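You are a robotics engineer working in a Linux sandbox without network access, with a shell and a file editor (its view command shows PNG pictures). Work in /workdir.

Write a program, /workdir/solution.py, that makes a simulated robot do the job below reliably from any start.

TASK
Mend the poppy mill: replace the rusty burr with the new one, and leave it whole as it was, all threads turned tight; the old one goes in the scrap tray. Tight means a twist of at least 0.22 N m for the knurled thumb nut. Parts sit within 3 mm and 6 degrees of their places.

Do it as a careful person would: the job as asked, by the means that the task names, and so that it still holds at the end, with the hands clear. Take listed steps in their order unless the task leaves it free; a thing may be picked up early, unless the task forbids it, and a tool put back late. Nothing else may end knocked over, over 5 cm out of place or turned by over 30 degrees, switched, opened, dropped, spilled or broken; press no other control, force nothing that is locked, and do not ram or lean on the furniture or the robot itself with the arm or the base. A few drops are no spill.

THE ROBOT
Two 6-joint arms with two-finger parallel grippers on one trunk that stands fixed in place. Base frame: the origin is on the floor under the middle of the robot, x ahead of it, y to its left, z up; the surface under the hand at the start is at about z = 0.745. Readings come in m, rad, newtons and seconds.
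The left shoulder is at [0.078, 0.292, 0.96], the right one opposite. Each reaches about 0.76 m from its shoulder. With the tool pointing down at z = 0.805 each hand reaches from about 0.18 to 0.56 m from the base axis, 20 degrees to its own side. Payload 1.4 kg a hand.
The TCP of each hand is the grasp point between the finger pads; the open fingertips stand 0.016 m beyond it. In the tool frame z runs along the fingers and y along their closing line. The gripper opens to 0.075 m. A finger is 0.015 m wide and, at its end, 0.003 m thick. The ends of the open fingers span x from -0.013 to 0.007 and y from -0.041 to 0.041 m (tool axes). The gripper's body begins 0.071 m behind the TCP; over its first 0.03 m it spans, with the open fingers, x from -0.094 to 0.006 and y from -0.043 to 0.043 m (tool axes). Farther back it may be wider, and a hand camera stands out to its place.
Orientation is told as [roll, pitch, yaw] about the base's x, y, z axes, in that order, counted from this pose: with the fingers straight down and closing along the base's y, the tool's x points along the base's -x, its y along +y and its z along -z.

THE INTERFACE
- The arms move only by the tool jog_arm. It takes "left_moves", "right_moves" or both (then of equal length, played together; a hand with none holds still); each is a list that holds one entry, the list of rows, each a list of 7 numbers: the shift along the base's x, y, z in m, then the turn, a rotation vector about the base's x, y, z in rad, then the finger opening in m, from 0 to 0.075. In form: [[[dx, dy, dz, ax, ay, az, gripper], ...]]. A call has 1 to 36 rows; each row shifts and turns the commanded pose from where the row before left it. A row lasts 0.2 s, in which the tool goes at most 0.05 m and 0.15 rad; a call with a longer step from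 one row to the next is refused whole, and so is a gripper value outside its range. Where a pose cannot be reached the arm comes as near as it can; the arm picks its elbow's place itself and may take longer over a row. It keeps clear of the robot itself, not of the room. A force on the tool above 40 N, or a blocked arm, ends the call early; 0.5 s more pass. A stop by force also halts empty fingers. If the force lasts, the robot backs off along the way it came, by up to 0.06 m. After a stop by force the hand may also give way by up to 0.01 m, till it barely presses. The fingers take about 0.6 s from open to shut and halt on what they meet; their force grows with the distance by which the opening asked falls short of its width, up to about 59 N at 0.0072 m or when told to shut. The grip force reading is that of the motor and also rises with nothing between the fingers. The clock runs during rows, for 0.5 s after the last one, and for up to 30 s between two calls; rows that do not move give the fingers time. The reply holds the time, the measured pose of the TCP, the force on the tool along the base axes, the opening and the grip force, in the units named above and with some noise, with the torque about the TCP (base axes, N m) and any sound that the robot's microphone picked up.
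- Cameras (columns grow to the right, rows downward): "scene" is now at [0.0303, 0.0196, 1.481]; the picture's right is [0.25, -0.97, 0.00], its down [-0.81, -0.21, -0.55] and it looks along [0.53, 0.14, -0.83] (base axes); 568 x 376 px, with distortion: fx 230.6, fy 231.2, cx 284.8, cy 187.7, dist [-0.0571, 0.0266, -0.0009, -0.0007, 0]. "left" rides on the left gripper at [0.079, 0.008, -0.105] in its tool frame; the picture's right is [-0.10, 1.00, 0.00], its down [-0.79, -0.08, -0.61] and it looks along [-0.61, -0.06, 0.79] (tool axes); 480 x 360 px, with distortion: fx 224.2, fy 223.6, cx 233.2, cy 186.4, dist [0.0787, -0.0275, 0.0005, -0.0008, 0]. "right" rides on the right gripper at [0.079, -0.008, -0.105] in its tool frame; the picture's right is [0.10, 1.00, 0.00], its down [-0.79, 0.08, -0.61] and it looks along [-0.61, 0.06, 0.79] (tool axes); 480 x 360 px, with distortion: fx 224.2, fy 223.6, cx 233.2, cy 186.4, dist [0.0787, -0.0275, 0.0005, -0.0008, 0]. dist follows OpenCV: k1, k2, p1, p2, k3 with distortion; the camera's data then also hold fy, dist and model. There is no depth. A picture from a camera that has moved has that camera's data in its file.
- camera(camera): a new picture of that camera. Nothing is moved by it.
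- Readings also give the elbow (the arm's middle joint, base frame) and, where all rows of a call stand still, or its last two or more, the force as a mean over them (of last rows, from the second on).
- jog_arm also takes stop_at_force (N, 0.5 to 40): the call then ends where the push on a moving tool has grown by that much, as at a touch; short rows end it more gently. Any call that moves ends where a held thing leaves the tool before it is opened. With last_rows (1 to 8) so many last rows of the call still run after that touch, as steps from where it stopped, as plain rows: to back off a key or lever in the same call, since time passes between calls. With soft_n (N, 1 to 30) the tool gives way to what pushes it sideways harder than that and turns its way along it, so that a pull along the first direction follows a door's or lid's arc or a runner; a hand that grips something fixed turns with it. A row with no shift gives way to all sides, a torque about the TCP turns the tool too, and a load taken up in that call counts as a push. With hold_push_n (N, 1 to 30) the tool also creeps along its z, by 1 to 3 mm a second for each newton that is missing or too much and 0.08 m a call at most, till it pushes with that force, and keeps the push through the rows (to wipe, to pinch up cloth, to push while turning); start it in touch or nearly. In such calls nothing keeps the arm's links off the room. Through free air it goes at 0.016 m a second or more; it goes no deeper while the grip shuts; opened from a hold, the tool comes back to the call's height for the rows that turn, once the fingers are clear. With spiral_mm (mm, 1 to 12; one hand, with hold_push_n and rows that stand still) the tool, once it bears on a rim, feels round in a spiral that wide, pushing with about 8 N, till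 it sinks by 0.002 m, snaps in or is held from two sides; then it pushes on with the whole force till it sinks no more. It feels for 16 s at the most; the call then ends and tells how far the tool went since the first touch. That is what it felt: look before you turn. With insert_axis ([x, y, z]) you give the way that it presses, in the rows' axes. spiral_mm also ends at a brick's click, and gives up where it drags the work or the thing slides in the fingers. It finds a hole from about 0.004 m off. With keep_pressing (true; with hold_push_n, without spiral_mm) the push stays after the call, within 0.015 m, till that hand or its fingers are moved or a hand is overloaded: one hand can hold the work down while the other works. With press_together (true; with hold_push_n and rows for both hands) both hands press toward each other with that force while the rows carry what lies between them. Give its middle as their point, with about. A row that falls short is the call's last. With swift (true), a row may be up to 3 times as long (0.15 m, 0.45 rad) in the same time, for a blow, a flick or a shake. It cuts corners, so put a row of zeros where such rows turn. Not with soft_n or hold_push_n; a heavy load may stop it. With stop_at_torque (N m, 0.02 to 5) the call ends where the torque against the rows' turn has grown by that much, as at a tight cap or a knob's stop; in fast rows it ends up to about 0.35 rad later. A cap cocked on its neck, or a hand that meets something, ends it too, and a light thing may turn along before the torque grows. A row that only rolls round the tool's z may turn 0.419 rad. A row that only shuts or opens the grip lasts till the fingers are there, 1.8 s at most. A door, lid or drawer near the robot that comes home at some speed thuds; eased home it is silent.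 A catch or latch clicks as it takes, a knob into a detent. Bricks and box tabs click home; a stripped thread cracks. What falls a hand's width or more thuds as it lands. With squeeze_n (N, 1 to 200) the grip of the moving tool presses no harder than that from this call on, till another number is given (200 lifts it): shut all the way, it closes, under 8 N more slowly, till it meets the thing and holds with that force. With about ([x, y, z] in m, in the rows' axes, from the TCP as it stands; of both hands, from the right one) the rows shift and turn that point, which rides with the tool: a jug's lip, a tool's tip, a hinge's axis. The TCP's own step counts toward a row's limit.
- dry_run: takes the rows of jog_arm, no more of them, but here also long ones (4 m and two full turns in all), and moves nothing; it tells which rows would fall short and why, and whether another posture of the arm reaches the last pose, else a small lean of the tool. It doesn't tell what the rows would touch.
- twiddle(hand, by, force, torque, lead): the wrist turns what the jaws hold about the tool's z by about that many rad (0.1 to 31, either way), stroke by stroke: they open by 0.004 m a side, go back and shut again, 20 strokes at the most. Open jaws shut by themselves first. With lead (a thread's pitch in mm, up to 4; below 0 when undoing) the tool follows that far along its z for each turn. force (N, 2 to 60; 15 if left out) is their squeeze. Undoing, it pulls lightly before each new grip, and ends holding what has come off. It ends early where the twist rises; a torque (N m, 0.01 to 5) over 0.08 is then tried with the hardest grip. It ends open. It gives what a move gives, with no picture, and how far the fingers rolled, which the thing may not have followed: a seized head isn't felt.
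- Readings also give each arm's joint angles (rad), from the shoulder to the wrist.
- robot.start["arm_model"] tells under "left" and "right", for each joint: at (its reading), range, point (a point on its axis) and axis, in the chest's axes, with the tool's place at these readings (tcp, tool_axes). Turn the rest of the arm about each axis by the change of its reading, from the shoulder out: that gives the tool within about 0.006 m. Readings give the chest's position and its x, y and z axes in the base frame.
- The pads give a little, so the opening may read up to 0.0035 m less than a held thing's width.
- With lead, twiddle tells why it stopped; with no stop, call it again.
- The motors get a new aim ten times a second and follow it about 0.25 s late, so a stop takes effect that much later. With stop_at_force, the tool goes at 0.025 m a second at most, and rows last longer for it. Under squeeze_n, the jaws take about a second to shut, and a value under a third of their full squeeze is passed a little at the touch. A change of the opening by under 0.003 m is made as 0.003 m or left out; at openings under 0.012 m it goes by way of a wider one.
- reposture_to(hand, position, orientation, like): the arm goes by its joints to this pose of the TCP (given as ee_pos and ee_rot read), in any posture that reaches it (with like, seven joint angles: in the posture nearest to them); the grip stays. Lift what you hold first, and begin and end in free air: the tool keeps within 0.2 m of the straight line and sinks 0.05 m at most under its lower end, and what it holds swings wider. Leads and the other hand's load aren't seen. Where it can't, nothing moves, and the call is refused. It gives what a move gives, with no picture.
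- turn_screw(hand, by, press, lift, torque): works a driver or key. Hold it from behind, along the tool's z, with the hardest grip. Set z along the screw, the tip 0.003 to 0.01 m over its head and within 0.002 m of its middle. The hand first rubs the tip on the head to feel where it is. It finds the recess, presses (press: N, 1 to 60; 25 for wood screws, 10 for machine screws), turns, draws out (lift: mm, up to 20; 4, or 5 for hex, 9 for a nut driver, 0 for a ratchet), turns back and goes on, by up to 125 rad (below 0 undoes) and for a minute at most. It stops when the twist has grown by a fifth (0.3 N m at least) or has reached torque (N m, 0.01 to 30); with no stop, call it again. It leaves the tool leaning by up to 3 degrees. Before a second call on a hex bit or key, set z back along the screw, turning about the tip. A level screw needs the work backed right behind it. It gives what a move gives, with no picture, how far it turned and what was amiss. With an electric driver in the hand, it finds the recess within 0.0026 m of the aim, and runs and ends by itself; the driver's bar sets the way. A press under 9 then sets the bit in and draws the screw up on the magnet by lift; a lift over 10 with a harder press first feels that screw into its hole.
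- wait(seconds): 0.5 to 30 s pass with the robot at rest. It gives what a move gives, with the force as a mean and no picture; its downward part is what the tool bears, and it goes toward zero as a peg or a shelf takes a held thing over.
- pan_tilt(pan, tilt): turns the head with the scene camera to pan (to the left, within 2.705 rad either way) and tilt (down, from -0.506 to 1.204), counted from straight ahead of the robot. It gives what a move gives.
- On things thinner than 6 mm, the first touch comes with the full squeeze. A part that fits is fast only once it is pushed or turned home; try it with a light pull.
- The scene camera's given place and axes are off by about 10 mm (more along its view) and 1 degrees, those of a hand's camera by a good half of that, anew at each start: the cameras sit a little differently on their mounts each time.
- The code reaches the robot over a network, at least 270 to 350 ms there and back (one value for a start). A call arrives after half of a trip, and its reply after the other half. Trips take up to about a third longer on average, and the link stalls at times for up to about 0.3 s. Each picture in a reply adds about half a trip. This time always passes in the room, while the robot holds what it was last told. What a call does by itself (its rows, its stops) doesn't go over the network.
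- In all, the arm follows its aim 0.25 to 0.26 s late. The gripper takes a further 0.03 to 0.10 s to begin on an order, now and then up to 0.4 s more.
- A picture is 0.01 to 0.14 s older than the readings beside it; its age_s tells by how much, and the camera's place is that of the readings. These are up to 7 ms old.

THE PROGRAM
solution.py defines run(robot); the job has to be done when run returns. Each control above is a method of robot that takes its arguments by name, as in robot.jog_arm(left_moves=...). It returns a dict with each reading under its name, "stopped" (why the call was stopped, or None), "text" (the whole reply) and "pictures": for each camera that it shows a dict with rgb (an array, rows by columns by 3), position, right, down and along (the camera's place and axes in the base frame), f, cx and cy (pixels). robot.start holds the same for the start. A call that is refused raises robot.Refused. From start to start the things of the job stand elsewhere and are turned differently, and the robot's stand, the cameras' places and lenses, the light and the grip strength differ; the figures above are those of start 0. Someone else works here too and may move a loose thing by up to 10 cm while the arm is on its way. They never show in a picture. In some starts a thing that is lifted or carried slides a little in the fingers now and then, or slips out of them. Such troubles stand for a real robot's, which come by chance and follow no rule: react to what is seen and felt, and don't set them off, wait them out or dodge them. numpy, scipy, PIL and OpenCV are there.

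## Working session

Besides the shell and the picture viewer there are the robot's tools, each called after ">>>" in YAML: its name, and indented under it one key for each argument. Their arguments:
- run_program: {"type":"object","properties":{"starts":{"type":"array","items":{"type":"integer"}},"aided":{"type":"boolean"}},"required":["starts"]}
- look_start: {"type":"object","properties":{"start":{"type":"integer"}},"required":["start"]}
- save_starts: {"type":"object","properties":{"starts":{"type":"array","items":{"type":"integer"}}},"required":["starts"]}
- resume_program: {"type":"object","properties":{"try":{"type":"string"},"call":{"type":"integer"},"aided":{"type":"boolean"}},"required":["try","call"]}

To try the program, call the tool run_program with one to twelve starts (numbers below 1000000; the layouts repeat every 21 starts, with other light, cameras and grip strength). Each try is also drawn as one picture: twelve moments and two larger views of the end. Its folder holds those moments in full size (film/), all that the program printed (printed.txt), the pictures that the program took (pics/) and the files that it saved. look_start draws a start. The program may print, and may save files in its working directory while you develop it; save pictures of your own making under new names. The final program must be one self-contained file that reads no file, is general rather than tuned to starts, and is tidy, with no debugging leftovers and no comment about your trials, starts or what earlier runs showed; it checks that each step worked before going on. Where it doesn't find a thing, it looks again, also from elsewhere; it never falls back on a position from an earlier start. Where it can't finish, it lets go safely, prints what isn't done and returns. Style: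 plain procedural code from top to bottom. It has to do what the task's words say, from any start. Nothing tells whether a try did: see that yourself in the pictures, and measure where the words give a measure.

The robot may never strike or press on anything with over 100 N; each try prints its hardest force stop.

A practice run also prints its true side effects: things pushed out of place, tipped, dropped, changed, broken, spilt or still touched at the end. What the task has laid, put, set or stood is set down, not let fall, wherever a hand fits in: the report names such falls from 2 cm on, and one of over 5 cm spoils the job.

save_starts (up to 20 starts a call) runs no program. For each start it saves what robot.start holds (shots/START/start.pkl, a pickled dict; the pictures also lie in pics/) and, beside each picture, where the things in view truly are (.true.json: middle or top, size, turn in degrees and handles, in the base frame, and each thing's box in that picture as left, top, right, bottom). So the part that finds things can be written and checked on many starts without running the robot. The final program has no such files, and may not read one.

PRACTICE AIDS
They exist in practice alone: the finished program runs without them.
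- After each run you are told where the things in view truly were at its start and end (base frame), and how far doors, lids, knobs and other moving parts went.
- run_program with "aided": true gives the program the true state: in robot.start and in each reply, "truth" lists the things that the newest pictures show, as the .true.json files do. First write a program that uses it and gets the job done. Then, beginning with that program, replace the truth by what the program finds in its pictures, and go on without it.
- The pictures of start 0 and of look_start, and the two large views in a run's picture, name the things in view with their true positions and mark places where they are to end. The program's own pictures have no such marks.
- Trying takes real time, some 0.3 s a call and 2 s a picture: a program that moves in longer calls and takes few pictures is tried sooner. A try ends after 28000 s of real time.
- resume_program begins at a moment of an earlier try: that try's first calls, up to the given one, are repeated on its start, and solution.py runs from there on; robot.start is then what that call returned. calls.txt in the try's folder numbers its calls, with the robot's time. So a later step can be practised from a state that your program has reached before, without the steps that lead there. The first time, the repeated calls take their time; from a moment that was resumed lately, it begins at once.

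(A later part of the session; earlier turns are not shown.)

```bash
cd /workdir && cat > t_132.py <<'EOF'
import dev,pickle,hooks,numpy as np,sys,os,shutil
from t_120 import picture,pose_from,Fake
class Off:
    """offline walk through the pictures of a run that has no record"""
    def __init__(s,run,start,draw='d'):
        s.run=run; s.sol=sol=dev.load(); s.start=pickle.load(open(f'shots/{start}/start.pkl','rb'))
        class R: pass
        r=s.r=R(); r.start=s.start; r.n=0; r.t=0; r.reply={}; r.seen={}; r.truth={}; r.Refused=dev.Refused
        shutil.rmtree(draw,ignore_errors=True); os.makedirs(draw)
        sol.set_up(r); hooks.install(sol,r,sys.stdout,draw); s.W=sol.world; s.fake=s.W.robot=Fake(r); s.fake.Refused=dev.Refused
    def at(s,n,width=.075,name='left'):
        s.r.n=n; s.fake.pic=picture(s.run,n,name)
        if name!='scene':
            arm=getattr(s.W,name); arm.width=width; pose_from(s.sol,arm,s.fake.pic,s.start)
    def survey(s,head,pics):
        sol,W=s.sol,s.W; s.at(head,name='scene'); view=sol.look_from_head()
        for t in (W.foot,W.new,W.tray):
            t.p=np.array([.45,.05,.006*(t is W.new)]); _,t.p,t.R=sol.sweep(view,t,(.21,.48))
        W.foot.R=np.eye(3); W.new.doubt=W.tray.doubt=.015; sol.move_mill(W.foot.p); W.board=W.new.p; views=[]
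        for k,n in enumerate(pics):
            s.at(n)
            if not k: sol.calibrate_camera(W.left); continue
            v=sol.look(W.left); sol.sight(W.left,v,W.foot); views.append(v)
        sol.find_crank(views); W.crank_yaw=sol.yaw_of(W.hopper.R)
    def hold(s,part,lean=-20):
        sol,arm=s.sol,s.W.left; part.R=sol.turn(sol.yaw_of(arm.R)*sol.UP); arm.hold_R=sol.attitude(0,lean*sol.DEG).T; arm.hold_p=-part.grip*arm.hold_R[:,2]
        arm.part,arm.hold_share,arm.checked_at,part.place,part.holder=part,0.,None,'hand',arm; arm.load=part.weight; sol.set_joints(arm,arm.q)
if __name__=='__main__':
    o=Off('054_start132',132); sol,W=o.sol,o.W; o.survey(5,[7,9,11,14,17,19]); 
    for n in (22,): o.at(n); sol.check_mill(W.left)
    W.stack.pop(); W.cap.place='gone'; W.new.place='gone'
    for n in (40,428): o.at(n); sol.check_mill(W.left)
    o.at(535,.0165); o.hold(W.cap)
    for n in (535,539,545,553,561):
        o.at(n,.0165); sol.check_mill(W.left)
    W.left.part=None; W.left.load=0; W.cap.place='gone'
    for n,reach in ((587,.02),(589,.12),(591,.12),(593,.2)):
        o.at(n); sol.sight(W.left,sol.look(W.left),W.foot,reach)
EOF
python t_132.py | cut -c1-200; ls d
```

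```text
5 0 head mill 0.72 [489.4 181.5 0.] None
5 0 head new burr 0.93 [533.3 370. 6.] None
5 0 head scrap tray 0.82 [525.4 -56.7 0.] None
7 0 camera True share=0.92 n=90 d=[-3.2 2.1 -3.3][0.5 -0.8 0.3] [81.1 6.6 -111.6]
9 0 mill True share=0.81 n=204 d=[-36.3 -13.5 -22.1][1.7 5.2 -2.3] sweep=0.72 | 
11 0 mill True share=0.80 n=174 d=[2.1 2. -1.8][0.3 -0.5 0.2] sweep=0.84 | 
14 0 mill True share=0.86 n=203 d=[-0.4 2.3 -0.7][-0.4 0.2 -0.8] sweep=0.85 | 
17 0 mill True share=0.64 n=211 d=[2.2 -3.2 -0.5][-0.9 -0.2 -0.8] sweep=0.68 | 
19 0 mill True share=0.89 n=204 d=[-0.2 2.3 -0.2][0.7 -0.1 0.1] sweep=0.87 | 
19 0 yaw 0.27996423985438923 hopper [0. 0. 91.5] yaw=-117.1
19 0 yaw 0.2448672218756242 hopper [0. 0. 91.5] yaw=-120.6
19 0 yaw 0.45756767012856225 hopper [0. 0. 91.5] yaw=-119.4
19 0 yaw 0.3390223554862562 hopper [0. 0. 91.5] yaw=-118.6
19 0 yaw 0.5089178298684685 hopper [0. 0. 91.5] yaw=-118.7
22 0 mill True share=0.90 n=188 d=[-0.1 1.2 -0.9][0.2 -0.2 0.] sweep=0.89 | 
40 0 mill True share=0.93 n=174 d=[0.7 0.1 -1.3][-0.1 -0.3 0.2] sweep=0.68 | 
428 0 mill True share=0.78 n=179 d=[-0. -0.1 -0.4][0. 0. -0.2] sweep=0.81 | 
535 0 held True share=1.00 n=18 d=[0.3 1.7 -1.9][0. -0. 0.] hold [-6.6 -0. 12.9] lean -20.0
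535 0 mill True share=0.87 n=177 d=[-0.5 -1.7 0.4][0.5 -0.2 -0.] sweep=0.87 | cap [5.9 23. 166.3] yaw=81.0 tilt=[0. 0.8]
539 0 held True share=0.83 n=17 d=[-0.1 -1.3 5.7][-9.3 1.5 -0.] hold [-6.7 0.6 11.9] lean -20.0
539 0 mill True share=0.94 n=126 d=[1. 2.2 -0.8][0.2 -0.1 -0.] sweep=0.88 | cap [-1.8 -1.1 169.5] yaw=80.8 tilt=[0.1 0.7]
545 0 held True share=0.33 n=18 d=[-0. -0. -0.][-0. -0. 0.] hold [-7.2 0.9 11.] lean -20.0
545 0 mill True share=0.93 n=123 d=[-0.5 -1.6 0.2][-0.2 0. 0.1] sweep=0.88 | cap [-1.6 -1.4 170.1] yaw=80.6 tilt=[0.1 1.]
553 0 held True share=0.32 n=19 d=[0. 0. 0.][-0. 0. 0.] hold [-7.9 0.7 10.6] lean -20.0
553 0 mill True share=0.95 n=120 d=[-0.3 0.2 -0.][0. -0. -0.3] sweep=0.86 | cap [-1.1 -1.2 169.5] yaw=80.9 tilt=[0.3 1.3]
561 0 held True share=0.41 n=17 d=[0. -0. -0.][0. -0. 0.] hold [-6.6 1.3 10.3] lean -20.0
561 0 mill True share=0.96 n=123 d=[0.4 -0.7 0.2][-0. -0.1 -0.] sweep=0.86 | cap [0.4 -1.9 170.] yaw=80.8 tilt=[-0.2 1.2]
587 0 mill False share=0.72 n=201 d=[-11.7 6.2 -5.5][0.8 1.2 0.3] sweep=0.79 | 
589 0 mill False share=0.73 n=199 d=[-12.6 7.8 -4.7][0.8 1.2 1.1] sweep=0.80 | 
591 0 mill False share=0.49 n=186 d=[-11.9 8.8 -1.9][0.7 1.3 0.8] sweep=0.80 | 
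593 0 mill False share=0.67 n=218 d=[-14.3 7.3 -3.][0.9 0.7 0.3] sweep=0.82 | 
007_fingers.png
009_mill.png
011_mill.png
014_mill.png
017_mill.png
019_mill.png
019_yaw_hop.png
022_mill.png
040_mill.png
428_mill.png
535_held.png
535_mill.png
539_held.png
539_mill.png
545_held.png
545_mill.png
553_held.png
553_mill.png
561_held.png
561_mill.png
587_mill.png
589_mill.png
591_mill.png
593_mill.png
```

```bash
cd /workdir && python mont.py /tmp/m.png 5 0.65 d/{535,539,545,553,561}_held.png d/{535,539,545,553,561}_mill.png
```

```text
(no output)
```

View /tmp/m.png

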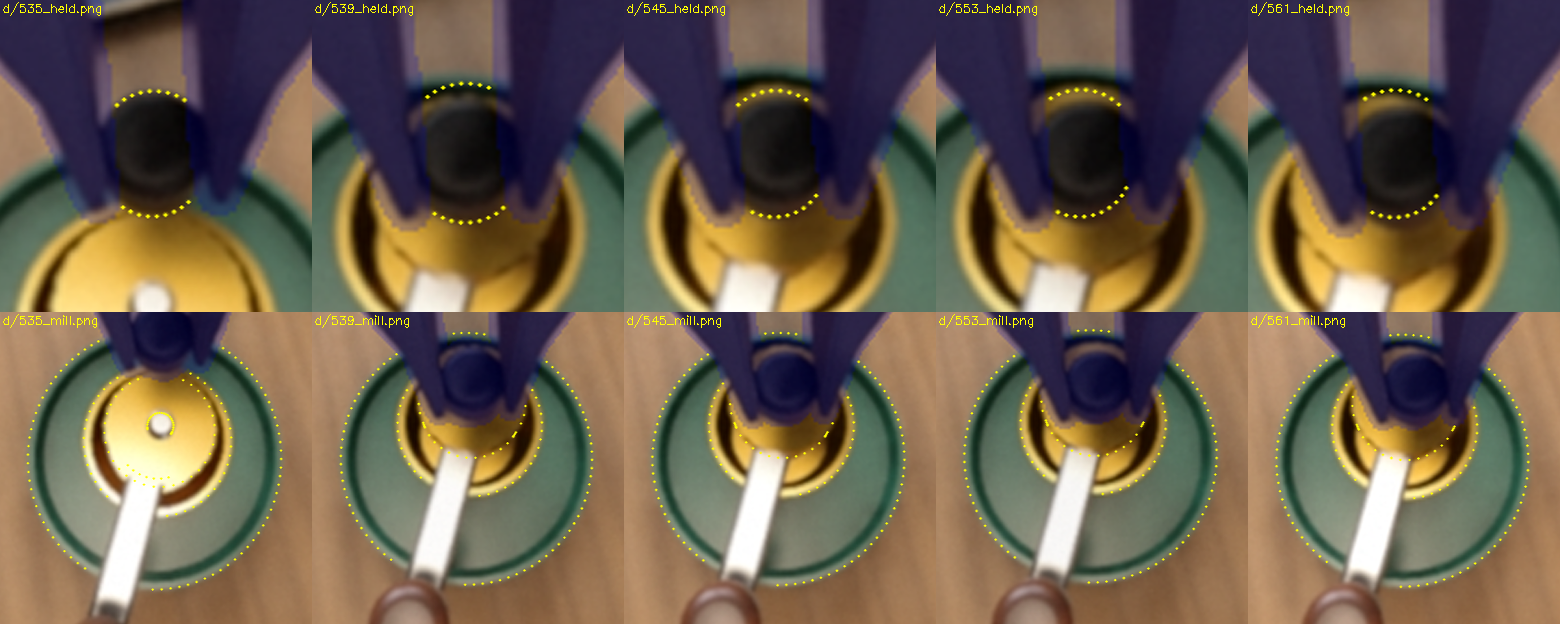

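```bash
cd /workdir && cat > solution.py <<'EOF'
def run(robot):
    r = robot.camera(camera="left")
    for t in r["truth"]:
        if t["name"] in ("axle cap", "poppy mill foot", "knurled thumb nut"): print(t)
    print(r.get("left_ee_pos"), robot.start["text"])
EOF
```

```text
(no output)
```

>>> resume_program:
  try: "054_start132"
  call: 513
  aided: true

```text
start 132: the program ran to its end; ended at 936 s after 1 calls; force stops 0; side effects: pm cap is still touched; picture: runs/056_start132/film.png
truly, at the start (base frame, m): poppy mill foot middle [0.473, 0.162, 0.821], turned -121.0 degrees; new burr middle [0.507, 0.335, 0.757], turned 135.0 degrees; dark runner middle [0.473, 0.162, 0.809], turned -121.0 degrees; brass hopper middle [0.473, 0.162, 0.837], turned -121.0 degrees; mill crank middle [0.456, 0.134, 0.868], turned -121.0 degrees; thrust collar middle [0.473, 0.162, 0.867], turned -121.0 degrees; knurled thumb nut middle [0.473, 0.162, 0.88], turned -121.0 degrees; axle cap middle [0.473, 0.162, 0.896], turned -121.0 degrees; rusty burr middle [0.473, 0.162, 0.793], turned -121.0 degrees; scrap top [0.501, -0.065, 0.749], turned -74.0 degrees; spares board middle [0.522, 0.337, 0.75], turned -89.0 degrees; scrap tray middle [0.501, -0.065, 0.756], turned -74.0 degrees
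truly, at the end (base frame, m): poppy mill foot middle [0.473, 0.162, 0.821], turned -121.0 degrees; new burr middle [0.473, 0.163, 0.793], turned 59.0 degrees; dark runner middle [0.473, 0.163, 0.809], turned -119.0 degrees; brass hopper middle [0.473, 0.162, 0.837], turned -119.0 degrees; mill crank middle [0.456, 0.134, 0.868], turned -121.0 degrees; knurled thumb nut middle [0.473, 0.162, 0.88], turned -124.0 degrees; axle cap middle [0.473, 0.162, 0.897], turned -120.0 degrees; rusty burr middle [0.502, -0.066, 0.755], turned -178.0 degrees; scrap top [0.501, -0.065, 0.749], turned -74.0 degrees; spares board middle [0.522, 0.337, 0.75], turned -89.0 degrees; mill leaflet middle [0.745, 0.178, 0.878], turned -76.0 degrees; scrap tray middle [0.501, -0.065, 0.756], turned -74.0 degrees; serviette middle [0.544, -0.363, 0.766], its own corners [[0.512, -0.341, 0.746], [0.52, -0.448, 0.746], [0.634, -0.363, 0.757], [0.534, -0.266, 0.746]], 22% lying open
{'name': 'poppy mill foot', 'centre': [0.473, 0.162, 0.821], 'size': [0.136, 0.136, 0.152], 'yaw': -121.0, 'tilt': 0, 'foot_top_z': [0.745, 0.897]}
{'name': 'knurled thumb nut', 'centre': [0.473, 0.162, 0.88], 'size': [0.036, 0.034, 0.014], 'yaw': -124.0, 'tilt': 0, 'foot_top_z': [0.873, 0.887]}
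{'name': 'axle cap', 'centre': [0.473, 0.162, 0.897], 'size': [0.018, 0.018, 0.016], 'yaw': -120.0, 'tilt': 5, 'foot_top_z': [0.888, 0.906]}
None time_s: 935.5
left_ee_pos: [0.4731, 0.1628, 0.9086]
left_ee_rot: [0.038, 0.277, 1.361]
left_wrist_force: [-1.9, 0.2, 6.5]
left_ft_torque: [-0.13, 0.0, -0.01]
left_width: 0.0167
left_grasp_force: 53.6
left_joint angles: [0.12, 0.726, 0.0, 1.194, 1.288, 1.299, 1.466]
left_elbow: [0.254, 0.2768, 1.157]
right_ee_pos: [0.2139, -0.4599, 0.9771]
right_ee_rot: [0.016, -0.009, -0.602]
right_wrist_force: [0.4, 1.0, 0.0]
right_ft_torque: [-0.01, -0.03, -0.03]
right_width: 0.0749
right_grasp_force: 0.1
right_joint angles: [-0.782, -0.031, 0.0, 1.866, 1.3, 1.553, -0.18]
right_elbow: [0.0679, -0.3081, 1.2241]
left joints allow a turn about the tool's z of: [3.665, -0.524]
chest position: [-0.0001, -0.0002, 0.9602]
chest axes: [[1.0, 0.0, 0.0001], [0.0, 1.0, 0.0], [-0.0001, 0.0, 1.0]]
head pan, tilt: [0.101, 0.951]
```

```bash
cd /workdir && cat > exp_132.py <<'EOF'
import numpy as np, pickle, dev
def prepare(sol,r):
    W=sol.world; st=pickle.load(open('/workdir/st132.pkl','rb')); vars(W).update(st); W.robot=r
    sol.read(r.start); arm=W.left; arm.opening=0.; arm.load=0.; W.right.command=W.right.q; arm.command=sol.aim_for(arm,arm.q,8); W.cap_fast=False; W.body_margin=0.
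    return W,arm
def tell(sol,r,tag):
    W=sol.world; last=r.last; r.spying=True; r.spy(); t=r.truth
    print(tag,'model',(W.cap.p-W.foot.p)*1000,'true cap',t['axle cap']['centre'],t['axle cap']['tilt'],'mill',t['poppy mill foot']['centre'],t['poppy mill foot']['tilt'],'F',last['left_wrist_force'],last.get('heard'),'w',last['left_width'],'rot',last['left_ee_rot'],W.cap_fast)
def main(sol,r):
    W,arm=prepare(sol,r); tell(sol,r,'start')
    for push in (16,24,30):
        sol.rock(arm,push); tell(sol,r,push)
EOF
cat >> t_132.py <<'EOF'
    o=Off('054_start132',132); sol,W=o.sol,o.W; o.survey(5,[7,9,11,14,17,19]); W.stack.pop(); W.cap.place='gone'; W.new.place='gone'
    for n in (40,428): o.at(n); sol.check_mill(W.left)
    o.at(535,.0165); o.hold(W.cap); sol.check_mill(W.left); sol.sight_held=lambda a,v:True
    for n in (539,545,553,561): o.at(n,.0165); sol.check_mill(W.left)
    pickle.dump({k:v for k,v in vars(W).items() if k!='robot'},open('st132.pkl','wb'))
EOF
python t_132.py | tail -4 | cut -c1-200; ./go.sh "main=exp_132.main" "import exp_132"
```

```text
539 0 mill True share=0.94 n=126 d=[1.1 2.2 -0.8][0.2 -0.1 -0.] sweep=0.88 | cap [-1.2 -1.6 168.6] yaw=80.8 tilt=[0.1 0.7]
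545 0 mill True share=0.93 n=123 d=[-0.5 -1.6 0.3][-0.2 0. 0.1] sweep=0.86 | cap [-0.9 -2.8 168.5] yaw=80.6 tilt=[0.1 1.]
553 0 mill True share=0.95 n=120 d=[-0.3 0.2 -0.][0. -0. -0.3] sweep=0.85 | cap [-0.7 -3.3 167.8] yaw=80.9 tilt=[0.3 1.3]
561 0 mill True share=0.96 n=123 d=[0.4 -0.7 0.2][-0. -0.1 -0.] sweep=0.85 | cap [1.5 -3.1 167.5] yaw=80.8 tilt=[-0.2 1.2]
```

>>> resume_program:
  try: "054_start132"
  call: 513
  aided: true

```text
start 132: the program ran to its end; ended at 948 s after 7 calls; force stops 0; side effects: pm cap is still touched; picture: runs/057_start132/film.png
truly, at the start (base frame, m): poppy mill foot middle [0.473, 0.162, 0.821], turned -121.0 degrees; new burr middle [0.507, 0.335, 0.757], turned 135.0 degrees; dark runner middle [0.473, 0.162, 0.809], turned -121.0 degrees; brass hopper middle [0.473, 0.162, 0.837], turned -121.0 degrees; mill crank middle [0.456, 0.134, 0.868], turned -121.0 degrees; thrust collar middle [0.473, 0.162, 0.867], turned -121.0 degrees; knurled thumb nut middle [0.473, 0.162, 0.88], turned -121.0 degrees; axle cap middle [0.473, 0.162, 0.896], turned -121.0 degrees; rusty burr middle [0.473, 0.162, 0.793], turned -121.0 degrees; scrap top [0.501, -0.065, 0.749], turned -74.0 degrees; spares board middle [0.522, 0.337, 0.75], turned -89.0 degrees; scrap tray middle [0.501, -0.065, 0.756], turned -74.0 degrees
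truly, at the end (base frame, m): poppy mill foot middle [0.473, 0.162, 0.821], turned -121.0 degrees; new burr middle [0.473, 0.163, 0.793], turned 59.0 degrees; dark runner middle [0.473, 0.163, 0.809], turned -119.0 degrees; brass hopper middle [0.473, 0.162, 0.837], turned -119.0 degrees; mill crank middle [0.456, 0.134, 0.868], turned -121.0 degrees; knurled thumb nut middle [0.473, 0.162, 0.88], turned -124.0 degrees; axle cap middle [0.473, 0.163, 0.895], turned -119.0 degrees; rusty burr middle [0.502, -0.066, 0.755], turned -178.0 degrees; scrap top [0.501, -0.065, 0.749], turned -74.0 degrees; spares board middle [0.522, 0.337, 0.75], turned -89.0 degrees; mill leaflet middle [0.745, 0.178, 0.878], turned -76.0 degrees; scrap tray middle [0.501, -0.065, 0.756], turned -74.0 degrees; serviette middle [0.544, -0.363, 0.766], its own corners [[0.512, -0.341, 0.746], [0.52, -0.448, 0.746], [0.634, -0.363, 0.757], [0.534, -0.266, 0.746]], 22% lying open
start model [ -1.2   3.  142.6] true cap [0.473, 0.162, 0.897] 5 mill [0.473, 0.162, 0.821] 0 F [-1.9, 0.2, 6.5] None w 0.0167 rot [0.038, 0.277, 1.361] False
16 model [ -1.4   4.7 139.6] true cap [0.473, 0.163, 0.895] 6 mill [0.473, 0.162, 0.821] 0 F [-1.8, -0.1, 13.8] None w 0.0167 rot [0.042, 0.267, 1.36] False
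24 model [ -2.1   5.3 138.4] true cap [0.473, 0.163, 0.895] 5 mill [0.473, 0.162, 0.821] 0 F [-0.1, -0.2, 24.7] None w 0.0167 rot [0.046, 0.265, 1.358] False
30 model [ -4.2   6.  133.4] true cap [0.473, 0.163, 0.895] 4 mill [0.473, 0.162, 0.821] 0 F [-1.8, 0.8, 27.6] snap w 0.0166 rot [0.059, 0.264, 1.363] True
calls 7 t 947.2 real 45
```

```bash
cd /workdir && cat > t_tries.py <<'EOF'
import glob,re,collections,sys,numpy as np
T=collections.defaultdict(list); R=collections.defaultdict(list); D=collections.defaultdict(list); O=collections.defaultdict(list)
for f in sorted(sum((glob.glob(f'runs/{p}*/log.txt') for p in sys.argv[1:]),[])):
    part=None; mode=None
    for l in open(f):
        m=re.match(r'\d+ \d+ > (thread_on|slide_home) (.*?) [-\d]',l)
        if m:
            if m[1]=='thread_on': part=m[2]; mode='t'; n=1; holds=[]
            else:
                if mode=='t':
                    T[part].append(n)
                    if holds: D[part].append(np.abs(np.array(holds)-holds[0]).max(0))
                part=m[2]; mode='s'; rocks=0
            continue
        if mode=='t' and 'drive push -1 ' in l: n+=1
        if mode=='t' and ' held True' in l: holds.append(list(map(float,re.search(r'hold \[(.*?)\]',l)[1].split())))
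        if mode=='s' and '> rock' in l: rocks+=1
        if mode=='s' and (' fingers 0.0 ' in l or 'EXC' in l): R[part].append(rocks); mode=None
for p in T: print(p,'tries',sorted(collections.Counter(T[p]).items()),'rocks',sorted(collections.Counter(R[p]).items()),'hold drift 50/90/max',np.percentile(D[p],[50,90,100],axis=0).round(1).tolist())
EOF
python t_tries.py 037 041
```

```text
new burr tries [(1, 15), (2, 5), (3, 1), (4, 1)] rocks [(2, 21), (7, 1)] hold drift 50/90/max [[0.0, 0.0, 0.0], [0.0, 0.0, 0.0], [0.0, 0.0, 0.0]]
runner tries [(1, 17), (2, 5)] rocks [(0, 22)] hold drift 50/90/max [[0.0, 0.0, 0.0], [0.0, 0.0, 0.0], [0.0, 0.0, 0.0]]
hopper tries [(1, 15), (2, 4), (3, 1), (11, 1), (15, 1)] rocks [(2, 21), (3, 1)] hold drift 50/90/max [[0.0, 0.0, 0.0], [0.0, 0.0, 0.0], [2.8, 0.3, 3.5]]
collar tries [(1, 20), (2, 2)] rocks [(0, 22)] hold drift 50/90/max [[0.0, 0.0, 0.0], [0.2, 0.1, 0.1], [0.6, 0.7, 0.7]]
nut tries [(1, 19), (2, 2), (3, 1)] rocks [(0, 22)] hold drift 50/90/max [[0.0, 0.0, 0.0], [0.2, 0.0, 0.2], [1.1, 0.6, 2.0]]
cap tries [(1, 12), (2, 7), (3, 1), (4, 1)] rocks [(0, 2), (1, 17), (2, 2)] hold drift 50/90/max [[0.0, 0.0, 0.0], [2.5, 0.5, 1.9], [3.0, 0.6, 3.1]]
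```

```bash
cd /workdir && cat > /tmp/e3.py <<'EOF'
import sys; sys.path.insert(0,'/workdir')
from ed import *
rep('''def is_home(part, leeway):
    """Whether a part on the axle has come down to its seat. The cap must also have snapped on."""
    return part.p[2] < loose_seat(part) + leeway and (part is not world.cap or world.cap_fast)
''','''def is_home(part):
    """Whether a part on the axle has come down to its seat. The cap must also have snapped on."""
    return part.p[2] < loose_seat(part) + 0.006 and (part is not world.cap or world.cap_fast)
''')
rep('''    for push in (16, 24, 30):
        if is_home(part, 0.006):
            return
        rock(arm, push)
    raise Trouble(f"the {part.name} does not go home")
''','''    for push in (16, 24, 30):
        if not is_home(part):
            rock(arm, push)
    if not is_home(part):
        raise Trouble(f"the {part.name} does not go home")
''')
rep('''def on_axle(part):
    return norm((part.p - world.foot.p)[:2]) < 0.007 and part.p[2] < AXLE_TOP


''','')
rep('''def carry_over_axle(yaw):''','''def on_axle(part):
    return norm((part.p - world.foot.p)[:2]) < 0.012 and part.p[2] < AXLE_TOP


def carry_over_axle(yaw):''')
rep('''        if part.p[2] < AXLE_TOP - 0.005 and norm((part.p - foot.p)[:2]) < 0.012:''','''        if on_axle(part) and part.p[2] < AXLE_TOP - 0.005:''')
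rep('''    if part and on_axle(part) and is_home(part, 0.015):''','''    if part and on_axle(part) and part.p[2] < min(loose_seat(part) + 0.015, AXLE_TOP - 0.005):''')
rep('''        if sight(arm, view, thing, reach):
            return view
    if thing.seat''','''        if sight(arm, view, thing, reach):
            return view
        thing.doubt = max(thing.doubt, 0.01)
    if thing.seat''')
rep('''def fit(view, thing, doubt):
    """Fit a thing whose pose is nearly known. Gives the share of edges seen, with place and axes."""
    def edges_at(change):
        edges = outline(view, thing, change)
''','''def fit(view, thing, doubt, tint=0.0):
    """Fit a thing whose pose is nearly known. Gives the share of edges seen, with place and axes."""
    def edges_at(change):
        edges = outline(view, thing, change)
        edges.tint[:] = tint
''')
func('sight_held','''def sight_held(arm, view):
    """Measure how the held part sits between the fingers. A new place is taken only if it explains
    the picture better, a new tilt only if much better. The crank's weight can swing the hopper far
    round. Tells whether the part was seen."""
    part = arm.part
    closing, axis = arm.R[:, 1], part.R[:, 2]
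    axes = np.kron(np.eye(2), np.c_[np.cross(closing, axis), closing, axis])
    roll = 1.5 if part.extras else 0.1

    def fit_within(shift, tilt, swing=0.0):
        spread = np.r_[np.array([shift, min(shift, 0.6 + roll / 2), shift / 2]) * MM, np.array([min(tilt, roll), tilt, 0.1]) * DEG]
        R = part.R @ turn([0, swing * DEG, 0])
        swung = altered(part, p=part.p + part.bands[:2, 3].max() * (axis - R[:, 2]), R=R)
        return fit(view, swung, axes @ np.diag(spread ** 2) @ axes.T, DARK_INSIDE * (part is world.cap))

    share, p, R = fit_within(2.5, roll)
    unmoved = fit_within(0.02, 0.02)[0] if arm.hold_share else -1.0
    if unmoved > max(arm.hold_share - 0.15, share - 0.08):
        return True
    if share < max(0.72 if part.extras else 0.55, arm.hold_share - 0.2):
        others = [fit_within(7.0, 6.0, swing) for swing in ((0, 15, 30, 45, 60) if part.extras else (0,))]
        share, p, R = best_of([(share, p, R)] + [other for other in others if other[0] > share + 0.15])
    if share < max(0.55, arm.hold_share - 0.25, unmoved + (0.3 if part is world.cap else 0.08)):
        return False
    arm.hold_p, arm.hold_R, arm.hold_share = arm.R.T @ (p - arm.p), arm.R.T @ R, share
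    set_joints(arm, arm.q)
    return True
''')
rep('''GLARE = np.float32([0, -3, 0])
''','''GLARE = np.float32([0, -3, 0])
DARK_INSIDE = np.full(3, 0.58)
''')
rep("edges.tint[:] = 0.58","edges.tint[:] = DARK_INSIDE")
EOF
python /tmp/e3.py; grep -n "is_home\|on_axle" src/*.py | cut -c1-150; python t_132.py | sed -n '14,30p' | cut -c1-180
```

```text
src/d_steps.py:455:def on_axle(part):
src/d_steps.py:503:        if on_axle(part) and part.p[2] < AXLE_TOP - 0.005:
src/d_steps.py:544:def is_home(part):
src/d_steps.py:556:        if not is_home(part):
src/d_steps.py:558:    if not is_home(part):
src/d_steps.py:629:    if part and on_axle(part) and part.p[2] < min(loose_seat(part) + 0.015, AXLE_TOP - 0.005):
src/d_steps.py:633:        if on_axle(part):
src/d_steps.py:667:def felt_on_axle(part):
src/d_steps.py:680:def find_on_axle(view, part):
src/d_steps.py:684:        found, height = felt_on_axle(part), loose_seat(part)
src/d_steps.py:769:                find_on_axle(views[0], part)
19 0 yaw 0.5089178298684685 hopper [0. 0. 91.5] yaw=-118.7
22 0 mill True share=0.90 n=188 d=[-0.1 1.2 -0.9][0.2 -0.2 0.] sweep=0.89 | 
40 0 mill True share=0.93 n=174 d=[0.7 0.1 -1.3][-0.1 -0.3 0.2] sweep=0.68 | 
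428 0 mill True share=0.78 n=179 d=[-0. -0.1 -0.4][0. 0. -0.2] sweep=0.81 | 
535 0 held True share=1.00 n=18 d=[0.3 1.7 -1.8][0. -0. 0.] hold [-6.5 0. 12.9] lean -20.0
535 0 mill True share=0.87 n=177 d=[-0.5 -1.7 0.4][0.5 -0.2 -0.] sweep=0.87 | cap [5.9 23. 166.3] yaw=81.0 tilt=[0. 0.8]
539 0 held False share=0.67 n=18 d=[0. 0. -0.][0. -0. 0.] hold [-6.5 0. 12.9] lean -20.0
539 0 mill True share=0.94 n=126 d=[1. 2.2 -0.8][0.2 -0.1 -0.] sweep=0.88 | cap [-1.3 -1.6 168.6] yaw=80.8 tilt=[0.1 0.7]
545 0 held True share=0.94 n=18 d=[0. -0. -0.][0. -0. 0.] hold [-6.5 0. 12.9] lean -20.0
545 0 mill True share=0.93 n=124 d=[-0.5 -1.6 0.2][-0.2 0. 0.1] sweep=0.86 | cap [-0.9 -2.8 168.6] yaw=80.5 tilt=[0.1 1.]
553 0 held True share=0.94 n=18 d=[0. 0. -0.][0. -0. 0.] hold [-6.5 0. 12.9] lean -20.0
553 0 mill True share=0.95 n=120 d=[-0.3 0.2 -0.][0. -0. -0.3] sweep=0.85 | cap [-0.7 -3.3 167.9] yaw=80.9 tilt=[0.3 1.3]
561 0 held True share=0.89 n=18 d=[0. -0. -0.][0. -0. 0.] hold [-6.5 0. 12.9] lean -20.0
561 0 mill True share=0.96 n=123 d=[0.4 -0.7 0.2][-0. -0.1 -0.] sweep=0.85 | cap [1.5 -3.1 167.6] yaw=80.8 tilt=[-0.2 1.2]
587 0 mill False share=0.71 n=201 d=[-11.7 6.2 -5.5][0.8 1.2 0.3] sweep=0.79 | 
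589 0 mill False share=0.74 n=199 d=[-12.5 7.8 -4.8][0.8 1.2 1.1] sweep=0.80 | 
591 0 mill False share=0.48 n=186 d=[-11.9 8.8 -2.][0.7 1.3 0.8] sweep=0.80 | 
```

```bash
cd /workdir && cat > t_reach.py <<'EOF'
import dev,numpy as np,sys
from t_132 import Off
import io,contextlib
with contextlib.redirect_stdout(io.StringIO()):
    o=Off('054_start125',125); sol,W=o.sol,o.W; o.survey(5,[9,11,14,17,19])
W.body_margin=0.; DEG=sol.DEG
print('mill',W.foot.p,'errors base',W.left.errors[18:21]*1000)
for t in W.things: t.place='gone'
W.foot.p=np.array([2.,2,0]); W.board=np.array([2.,2,0]); W.stack=[]
part=getattr(W,sys.argv[1]); part.place='table'
for y in np.arange(.56,-.3,-.06):
    row=''
    for x in np.arange(.17,.62,.02):
        part.p=np.array([x,y,0.]); part.R=np.eye(3)
        ok=next(sol.any_attitude(W.left,part),None)
        row+=' #' if ok else ' .'
    print('%5.2f'%y,row)
print('x from .17 by .02')
part.p=np.array([.191,.122,0])+np.r_[W.foot.p[:2]*0,0]
hand=sol.hand_points(sol.opening_for(part))
for lean in (44,32,20,10,0,-10,-20,-30,-37):
    s=''
    for rel in range(-180,180,15):
        R=sol.attitude(sol.bearing(W.left,part.p)+rel*DEG,lean*DEG); q,room=sol.joints_for(W.left,sol.grip_of(part),R); b=sol.room_to_body(W.left,q,hand)
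        s+=' %4.0f'%(b*1000) if room>0.01 else '    .'
    print('%3d'%lean,s)
print('   ',''.join(' %4d'%r for r in range(-180,180,15)))
EOF
python t_reach.py collar
```

```text
mill [0.5 0.  0. ] errors base [33.6  8.3  0.5]
 0.56  . . # # # # # # # # # # # # # # # # # # # # #
 0.50  . . # # # # # # # # # # # # # # # # # # # # #
 0.44  . . # # # # # # # # # # # # # # # # # # # # #
 0.38  . . . # # # # # # # # # # # # # # # # # # # #
 0.32  . . . # # # # # # # # # # # # # # # # # # # #
 0.26  . . . # # # # # # # # # # # # # # # # # # # #
 0.20  . . . . # # # # # # # # # # # # # # # # # # #
 0.14  . . . . # # # # # # # # # # # # # # # # # # #
 0.08  . . . . # # # # # # # # # # # # # # # # # # #
 0.02  . . . . # # # # # # # # # # # # # # # # # # #
-0.04  . . . . # # # # # # # # # # # # # # # # # # #
-0.10  . . . . # # # # # # # # # # # # # # # # # . .
-0.16  . . . . # # # # # # # # # # # # # # # . . . .
-0.22  . . . . # # # # # # # # # # # . . . . . . . .
-0.28  . . . . . . # # # # . . . . . . . . . . . . .
x from .17 by .02
 44     .    .    .    .    .    .  -61    .    .    .    .    .    .    .    .    .    . -172    .    .    .    .    .    .
 32     .    .    .    .    .  -68  -80    .    .    .    .    .    .    .    .    .    . -161 -150    .    .    .    .    .
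 20     .    .    .    .    .  -88    .    .    .    .    .    .    .    .    .    .    .    . -136 -118    .    .    .    .
 10     .    .    .    .    .    .    .    . -104  -88  -70  -73  -88 -109 -122 -126 -124    .    .    .    .    .    .    .
  0     .    .    .    .    .    . -123 -120 -109  -91  -70  -69  -74  -90 -100 -103 -101 -104    .    .    .    .    .    .
-10     .    .    .    .    . -127 -132 -127 -114  -93  -69  -65  -64  -76  -84  -85  -83  -87  -85    .    .    .    .    .
-20     .    .    .    .    . -134 -138 -132 -117  -95  -69  -62  -53  -62  -67  -67  -64  -69  -70    .    .    .    .    .
-30     .    .    .    .    . -138 -141 -135 -119  -95  -68  -58  -44  -46  -48  -46  -43  -50  -53    .    .    .    .    .
-37     .    .    .    . -126 -139 -142 -135 -120  -96  -68  -56  -41  -34  -34  -31  -28  -36  -41  -43    .    .    .    .
     -180 -165 -150 -135 -120 -105  -90  -75  -60  -45  -30  -15    0   15   30   45   60   75   90  105  120  135  150  165
```

```bash
cd /workdir && python mont.py /tmp/m.png 4 0.8 runs/054_start125/pics/{135,150,166,188,282,309,349,351,353,362,364,366}_left.png
```

```text
(no output)
```

View /tmp/m.png

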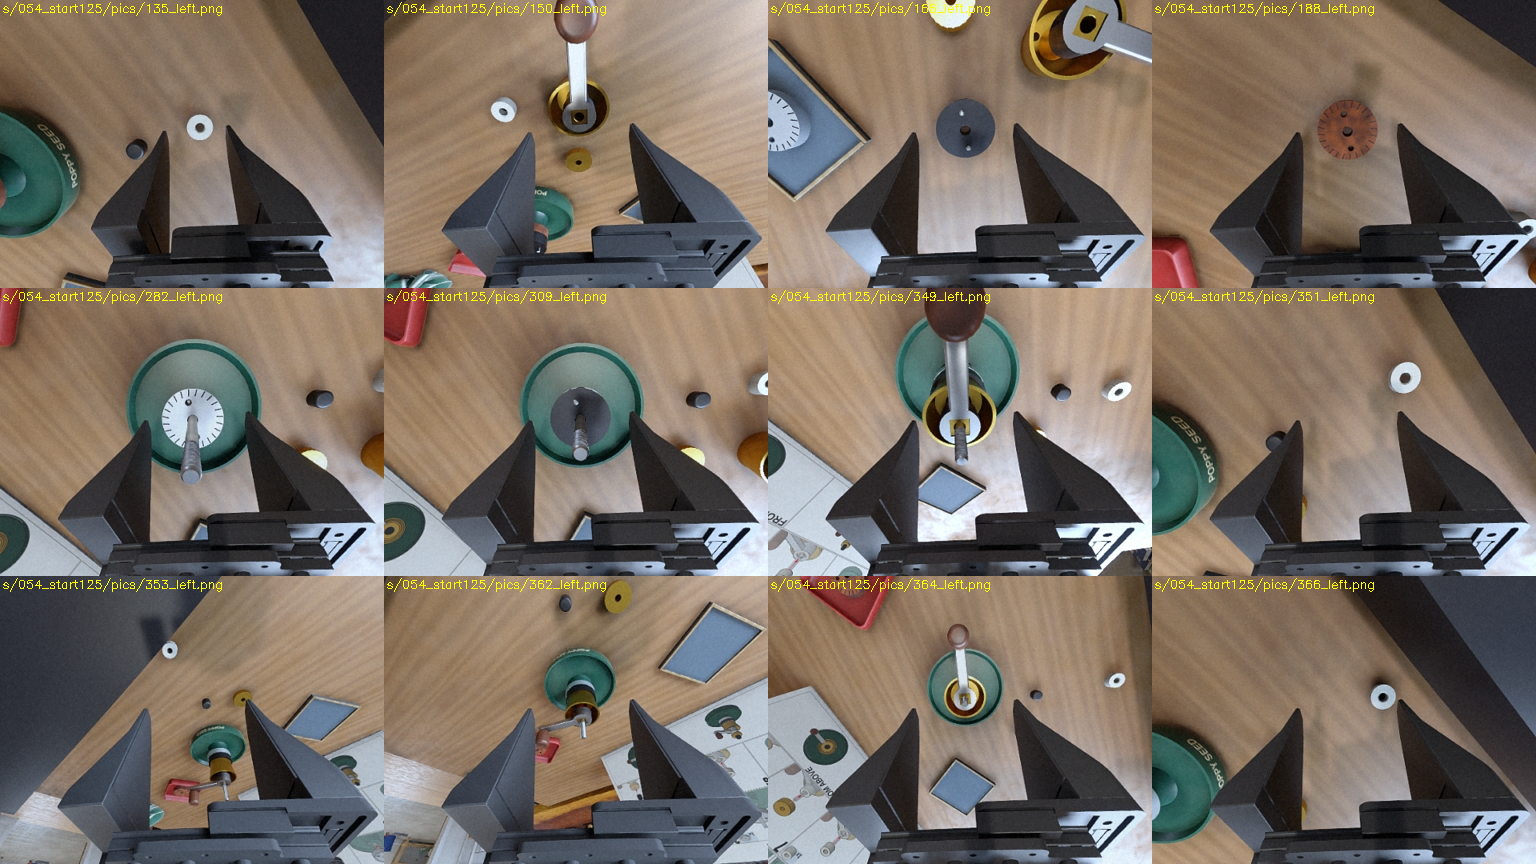

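```bash
cd /workdir && cat > /tmp/e4.py <<'EOF'
import sys; sys.path.insert(0,'/workdir')
from ed import *
rep('''    choices = [choice for leans in ((26, 32), (12, 0, -15), (40, -22, -30)) for choice in ahead(arm, part.p, np.array(leans) * DEG)]
''','''    choices = [choice for leans in ((26, 32), (12, 0, -15), (40, -22, -30), (-37,))
               for choice in ahead(arm, part.p, np.array(leans) * DEG)]
''')
rep('''    """Places on the bare table in front of the mill with room for a part and the fingers, nearest first.
    The tall hopper''','''    """Places on the bare table with room for a part and the fingers, nearest first, those by its edge last.
    The tall hopper''')
rep('''    spots = spots[np.argsort(norm(spots - near, axis=1))]
''','''    by_edge = np.maximum(STAND_FRONT + world.left.errors[18] + 0.13 - spots[:, 0], 0)
    spots = spots[np.argsort(norm(spots - near, axis=1) + 4 * by_edge)]
''')
EOF
python /tmp/e4.py; python t_reach.py collar | head -17; sed -i 's/bias=np.r_\[rng.normal(0,.012,2),0\]/bias=np.r_[rng.normal(0,.012,2)+[.015,.01],0]/' mock.py; (OMP_NUM_THREADS=1 python mock.py 0 2 all > /tmp/mock.txt 2>&1 &) 
cat > exp_hop.py <<'EOF'
import numpy as np
def state(r,sol):
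    r.spying=True; r.spy(); t=r.truth; m=np.r_[t['poppy mill foot']['centre'][:2],.745]
    return ' '.join(f"{k[-6:]} {((np.array(t[k]['centre'])-m)*1000).round()} yaw {t[k]['yaw']:.0f} tilt {t[k]['tilt']}" if k in r.seen else k+' unseen' for k in('brass hopper','mill crank'))
def drop(sol,r,h):
    W=sol.world; arm=W.left; part=W.hopper
    yaw=sol.grip_on_mill(part); sol.loosen(part)
    sol.go(arm,*sol.held_pose(arm,W.foot.p+(part.seat+h)*sol.UP,yaw),step=.015,push=-2,free=False); z=part.p[2]-part.seat
    arm.part=None; arm.load=0.; part.place='lost'; sol.set_fingers(arm,.075)
    print('dropped from %.0f:'%(z*1000),state(r,sol))
    return r.truth['mill crank']['centre'][2]<.8695 and abs(r.truth['brass hopper']['centre'][2]-.837)<.002
def heights(*hs):
    def main(sol,r):
        W=sol.world; part=W.hopper; print(state(r,sol))
        for h in hs:
            if not drop(sol,r,h): break
            part.place='mill'; part.p=W.foot.p+part.seat*sol.UP; part.R=sol.turn(sol.yaw_of(part.R)*sol.UP); W.stack.append(part)
        sol.find_mill()
    return main
EOF
./go.sh "resume=('051_start118',111),main=exp_hop.heights(.03,.05,.07,.08)" "import exp_hop"
```

```text
mill [0.5 0.  0. ] errors base [33.6  8.3  0.5]
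 0.56  . # # # # # # # # # # # # # # # # # # # # # #
 0.50  . # # # # # # # # # # # # # # # # # # # # # #
 0.44  . # # # # # # # # # # # # # # # # # # # # # #
 0.38  . # # # # # # # # # # # # # # # # # # # # # #
 0.32  . . # # # # # # # # # # # # # # # # # # # # #
 0.26  . . . # # # # # # # # # # # # # # # # # # # #
 0.20  . . . # # # # # # # # # # # # # # # # # # # #
 0.14  . . . # # # # # # # # # # # # # # # # # # # #
 0.08  . . . # # # # # # # # # # # # # # # # # # # #
 0.02  . . . # # # # # # # # # # # # # # # # # # # #
-0.04  . . . # # # # # # # # # # # # # # # # # # # #
-0.10  . . # # # # # # # # # # # # # # # # # # # . .
-0.16  . . . # # # # # # # # # # # # # # # # . . . .
-0.22  . . . # # # # # # # # # # # # . . . . . . . .
-0.28  . . . . . . # # # # . . . . . . . . . . . . .
x from .17 by .02
```

>>> resume_program:
  try: "051_start118"
  call: 111
  aided: true

```text
start 118: the program ran to its end; ended at 301 s after 49 calls; force stops 0; side effects: none; picture: runs/058_start118/film.png
truly, at the start (base frame, m): poppy mill foot middle [0.439, 0.184, 0.821], turned -108.0 degrees; dark runner middle [0.439, 0.184, 0.809], turned -108.0 degrees; brass hopper middle [0.439, 0.184, 0.837], turned -108.0 degrees; mill crank middle [0.428, 0.152, 0.868], turned -108.0 degrees; thrust collar middle [0.439, 0.184, 0.867], turned -108.0 degrees; knurled thumb nut middle [0.439, 0.184, 0.88], turned -108.0 degrees; axle cap middle [0.439, 0.184, 0.896], turned -108.0 degrees; rusty burr middle [0.439, 0.184, 0.793], turned -108.0 degrees; scrap top [0.605, -0.048, 0.749], turned -88.0 degrees; serviette middle [0.594, -0.313, 0.766], its own corners [[0.562, -0.291, 0.746], [0.571, -0.397, 0.746], [0.684, -0.313, 0.757], [0.584, -0.216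, 0.746]], 22% lying open; scrap tray middle [0.605, -0.048, 0.756], turned -88.0 degrees; spares board middle [0.601, 0.443, 0.75], turned -92.0 degrees
truly, at the end (base frame, m): poppy mill foot middle [0.439, 0.184, 0.821], turned -108.0 degrees; new burr middle [0.601, 0.443, 0.757], turned -92.0 degrees; dark runner middle [0.439, 0.184, 0.809], turned -106.0 degrees; brass hopper middle [0.438, 0.184, 0.837], turned -106.0 degrees; mill crank middle [0.43, 0.151, 0.868], turned -106.0 degrees; thrust collar middle [0.332, 0.285, 0.751], turned -92.0 degrees; knurled thumb nut middle [0.273, 0.167, 0.752], turned -31.0 degrees; axle cap middle [0.316, 0.226, 0.753], turned -107.0 degrees; rusty burr middle [0.439, 0.184, 0.793], turned -108.0 degrees; scrap top [0.605, -0.048, 0.749], turned -88.0 degrees; scrap tray middle [0.605, -0.048, 0.756], turned -88.0 degrees; spares board middle [0.601, 0.443, 0.75], turned -92.0 degrees; mill leaflet middle [0.799, 0.282, 0.878], turned -84.0 degrees; serviette middle [0.594, -0.313, 0.766], its own corners [[0.562, -0.291, 0.746], [0.571, -0.397, 0.746], [0.684, -0.313, 0.757], [0.584, -0.216, 0.746]], 22% lying open
hopper [ 0.  0. 92.] yaw -108 tilt 0  crank [-11. -33. 123.] yaw -108 tilt 3
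dropped from 31: hopper [ 0.  0. 92.] yaw -108 tilt 0  crank [-10. -33. 123.] yaw -108 tilt 3
dropped from 51: hopper [ 0.  0. 92.] yaw -111 tilt 0  crank [-12. -32. 123.] yaw -111 tilt 3
dropped from 70: hopper [ 0.  0. 92.] yaw -108 tilt 0  crank [-11. -32. 123.] yaw -108 tilt 3
dropped from 81: hopper [-1.  0. 92.] yaw -106 tilt 0  crank [ -9. -33. 123.] yaw -106 tilt 3
calls 160 t 300.1 real 140
```

```bash
cd /workdir && sed -n 128,143p runs/054_start128/calls.txt | awk '{printf "%s:%s:%s ",$1,$2,$4}'; echo; cat /tmp/mock.txt | cut -c1-150 | grep -v "^[0-9].*ok" ; cat > solution.py <<'EOF'
def run(robot):
    r = robot.camera(camera="left")
    for t in r["truth"]:
        if t["name"] in ("brass hopper", "poppy mill foot", "mill crank"): print(t)
    robot.camera(camera="scene")
    print(robot.start["text"][:330])
EOF
```

```text
128:260.1:camera 129:266.0:jog_arm 130:266.3:camera 131:268.3:jog_arm 132:269.8:jog_arm 133:271.6:jog_arm 134:274.5:jog_arm 135:276.0:jog_arm 136:279.5:jog_arm 137:284.9:jog_arm 138:285.9:jog_arm 139:287.1:jog_arm 140:292.6:jog_arm 141:295.2:jog_arm 142:295.5:camera 143:299.3:jog_arm 
      putting on the hopper: no room for turn 14
      putting on the hopper: not in view mill @ [224.   2.]
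      putting on the new burr: hits mill @ 1 [533. 230. 163.]
      putting on the hopper: no room for turn 14
      putting on the hopper: no room for turn -14
      putting on the hopper: not in view mill @ [224.   1.]
40 of 40
```

>>> resume_program:
  try: "054_start128"
  call: 134
  aided: true

```text
start 128: the program ran to its end; ended at 276 s after 2 calls; force stops 0; side effects: pm crank is still touched; picture: runs/059_start128/film.png
truly, at the start (base frame, m): poppy mill foot middle [0.309, 0.133, 0.821], turned -77.0 degrees; new burr middle [0.524, 0.298, 0.757], turned -91.0 degrees; dark runner middle [0.309, 0.132, 0.809], turned -77.0 degrees; brass hopper middle [0.309, 0.132, 0.837], turned -77.0 degrees; mill crank middle [0.317, 0.1, 0.868], turned -77.0 degrees; thrust collar middle [0.309, 0.132, 0.867], turned -77.0 degrees; knurled thumb nut middle [0.309, 0.133, 0.88], turned -77.0 degrees; axle cap middle [0.309, 0.133, 0.896], turned -77.0 degrees; rusty burr middle [0.309, 0.132, 0.793], turned -77.0 degrees; scrap top [0.498, -0.144, 0.749], turned -95.0 degrees; serviette middle [0.544, -0.413, 0.766], its own corners [[0.512, -0.391, 0.746], [0.521, -0.497, 0.746], [0.634, -0.413, 0.757], [0.534, -0.316, 0.746]], 22% lying open; scrap tray middle [0.498, -0.144, 0.756], turned -95.0 degrees; spares board middle [0.524, 0.298, 0.75], turned -91.0 degrees
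truly, at the end (base frame, m): poppy mill foot middle [0.309, 0.133, 0.821], turned -77.0 degrees; new burr middle [0.524, 0.298, 0.757], turned -91.0 degrees; dark runner middle [0.309, 0.133, 0.809], turned -77.0 degrees; brass hopper middle [0.309, 0.133, 0.837], turned -76.0 degrees; mill crank middle [0.319, 0.098, 0.948], turned -76.0 degrees; thrust collar middle [0.357, 0.244, 0.751], turned -53.0 degrees; knurled thumb nut middle [0.294, 0.3, 0.752], turned 39.0 degrees; axle cap middle [0.259, 0.242, 0.753], turned -58.0 degrees; rusty burr middle [0.309, 0.133, 0.793], turned -77.0 degrees; scrap top [0.498, -0.144, 0.749], turned -95.0 degrees; spares board middle [0.524, 0.298, 0.75], turned -91.0 degrees; serviette middle [0.544, -0.413, 0.766], its own corners [[0.512, -0.391, 0.746], [0.521, -0.497, 0.746], [0.634, -0.413, 0.757], [0.534, -0.316, 0.746]], 22% lying open; scrap tray middle [0.498, -0.144, 0.756], turned -95.0 degrees; mill leaflet middle [0.739, 0.117, 0.878], turned -102.0 degrees
{'name': 'poppy mill foot', 'centre': [0.309, 0.133, 0.821], 'size': [0.136, 0.136, 0.152], 'yaw': -77.0, 'tilt': 0, 'foot_top_z': [0.745, 0.897]}
{'name': 'brass hopper', 'centre': [0.309, 0.133, 0.837], 'size': [0.058, 0.055, 0.047], 'yaw': -76.0, 'tilt': 0, 'foot_top_z': [0.813, 0.86]}
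{'name': 'mill crank', 'centre': [0.319, 0.098, 0.948], 'size': [0.097, 0.03, 0.049], 'yaw': -76.0, 'tilt': 3, 'foot_top_z': [0.921, 0.975]}
time_s: 274.5
left_ee_pos: [0.3098, 0.1296, 0.9475]
left_ee_rot: [0.033, -0.023, -1.312]
left_wrist_force: [-0.8, 0.2, -4.4]
left_ft_torque: [0.02, -0.01, 0.06]
left_width: 0.0288
left_grasp_force: 56.1
left_joint angles: [0.691, 0.218, 0.0, 1.709, 1.176, 1.585, -0.621]
left_elbow: [0.119, 0.2511, 1.218]
right_ee_pos: [0.2384, -
```

```bash
cd /workdir; ls runs/059_start128/pics runs/059_start128/film; python - <<'EOF'
import mont,glob
a=sorted(glob.glob('/workdir/runs/059_start128/pics/*left.png'))[-1]
mont.mont([a,'runs/054_start125/pics/166_left.png'],'/tmp/m.png',2,1.7)
EOF
```

```text
runs/059_start128/film:
00_0s.png
01_18s.png
02_36s.png
03_53s.png
04_71s.png
05_88s.png
06_116s.png
07_143s.png
08_176s.png
09_211s.png
10_249s.png
11_276s.png

runs/059_start128/pics:
168_left.json
168_left.png
169_scene.json
169_scene.png
```

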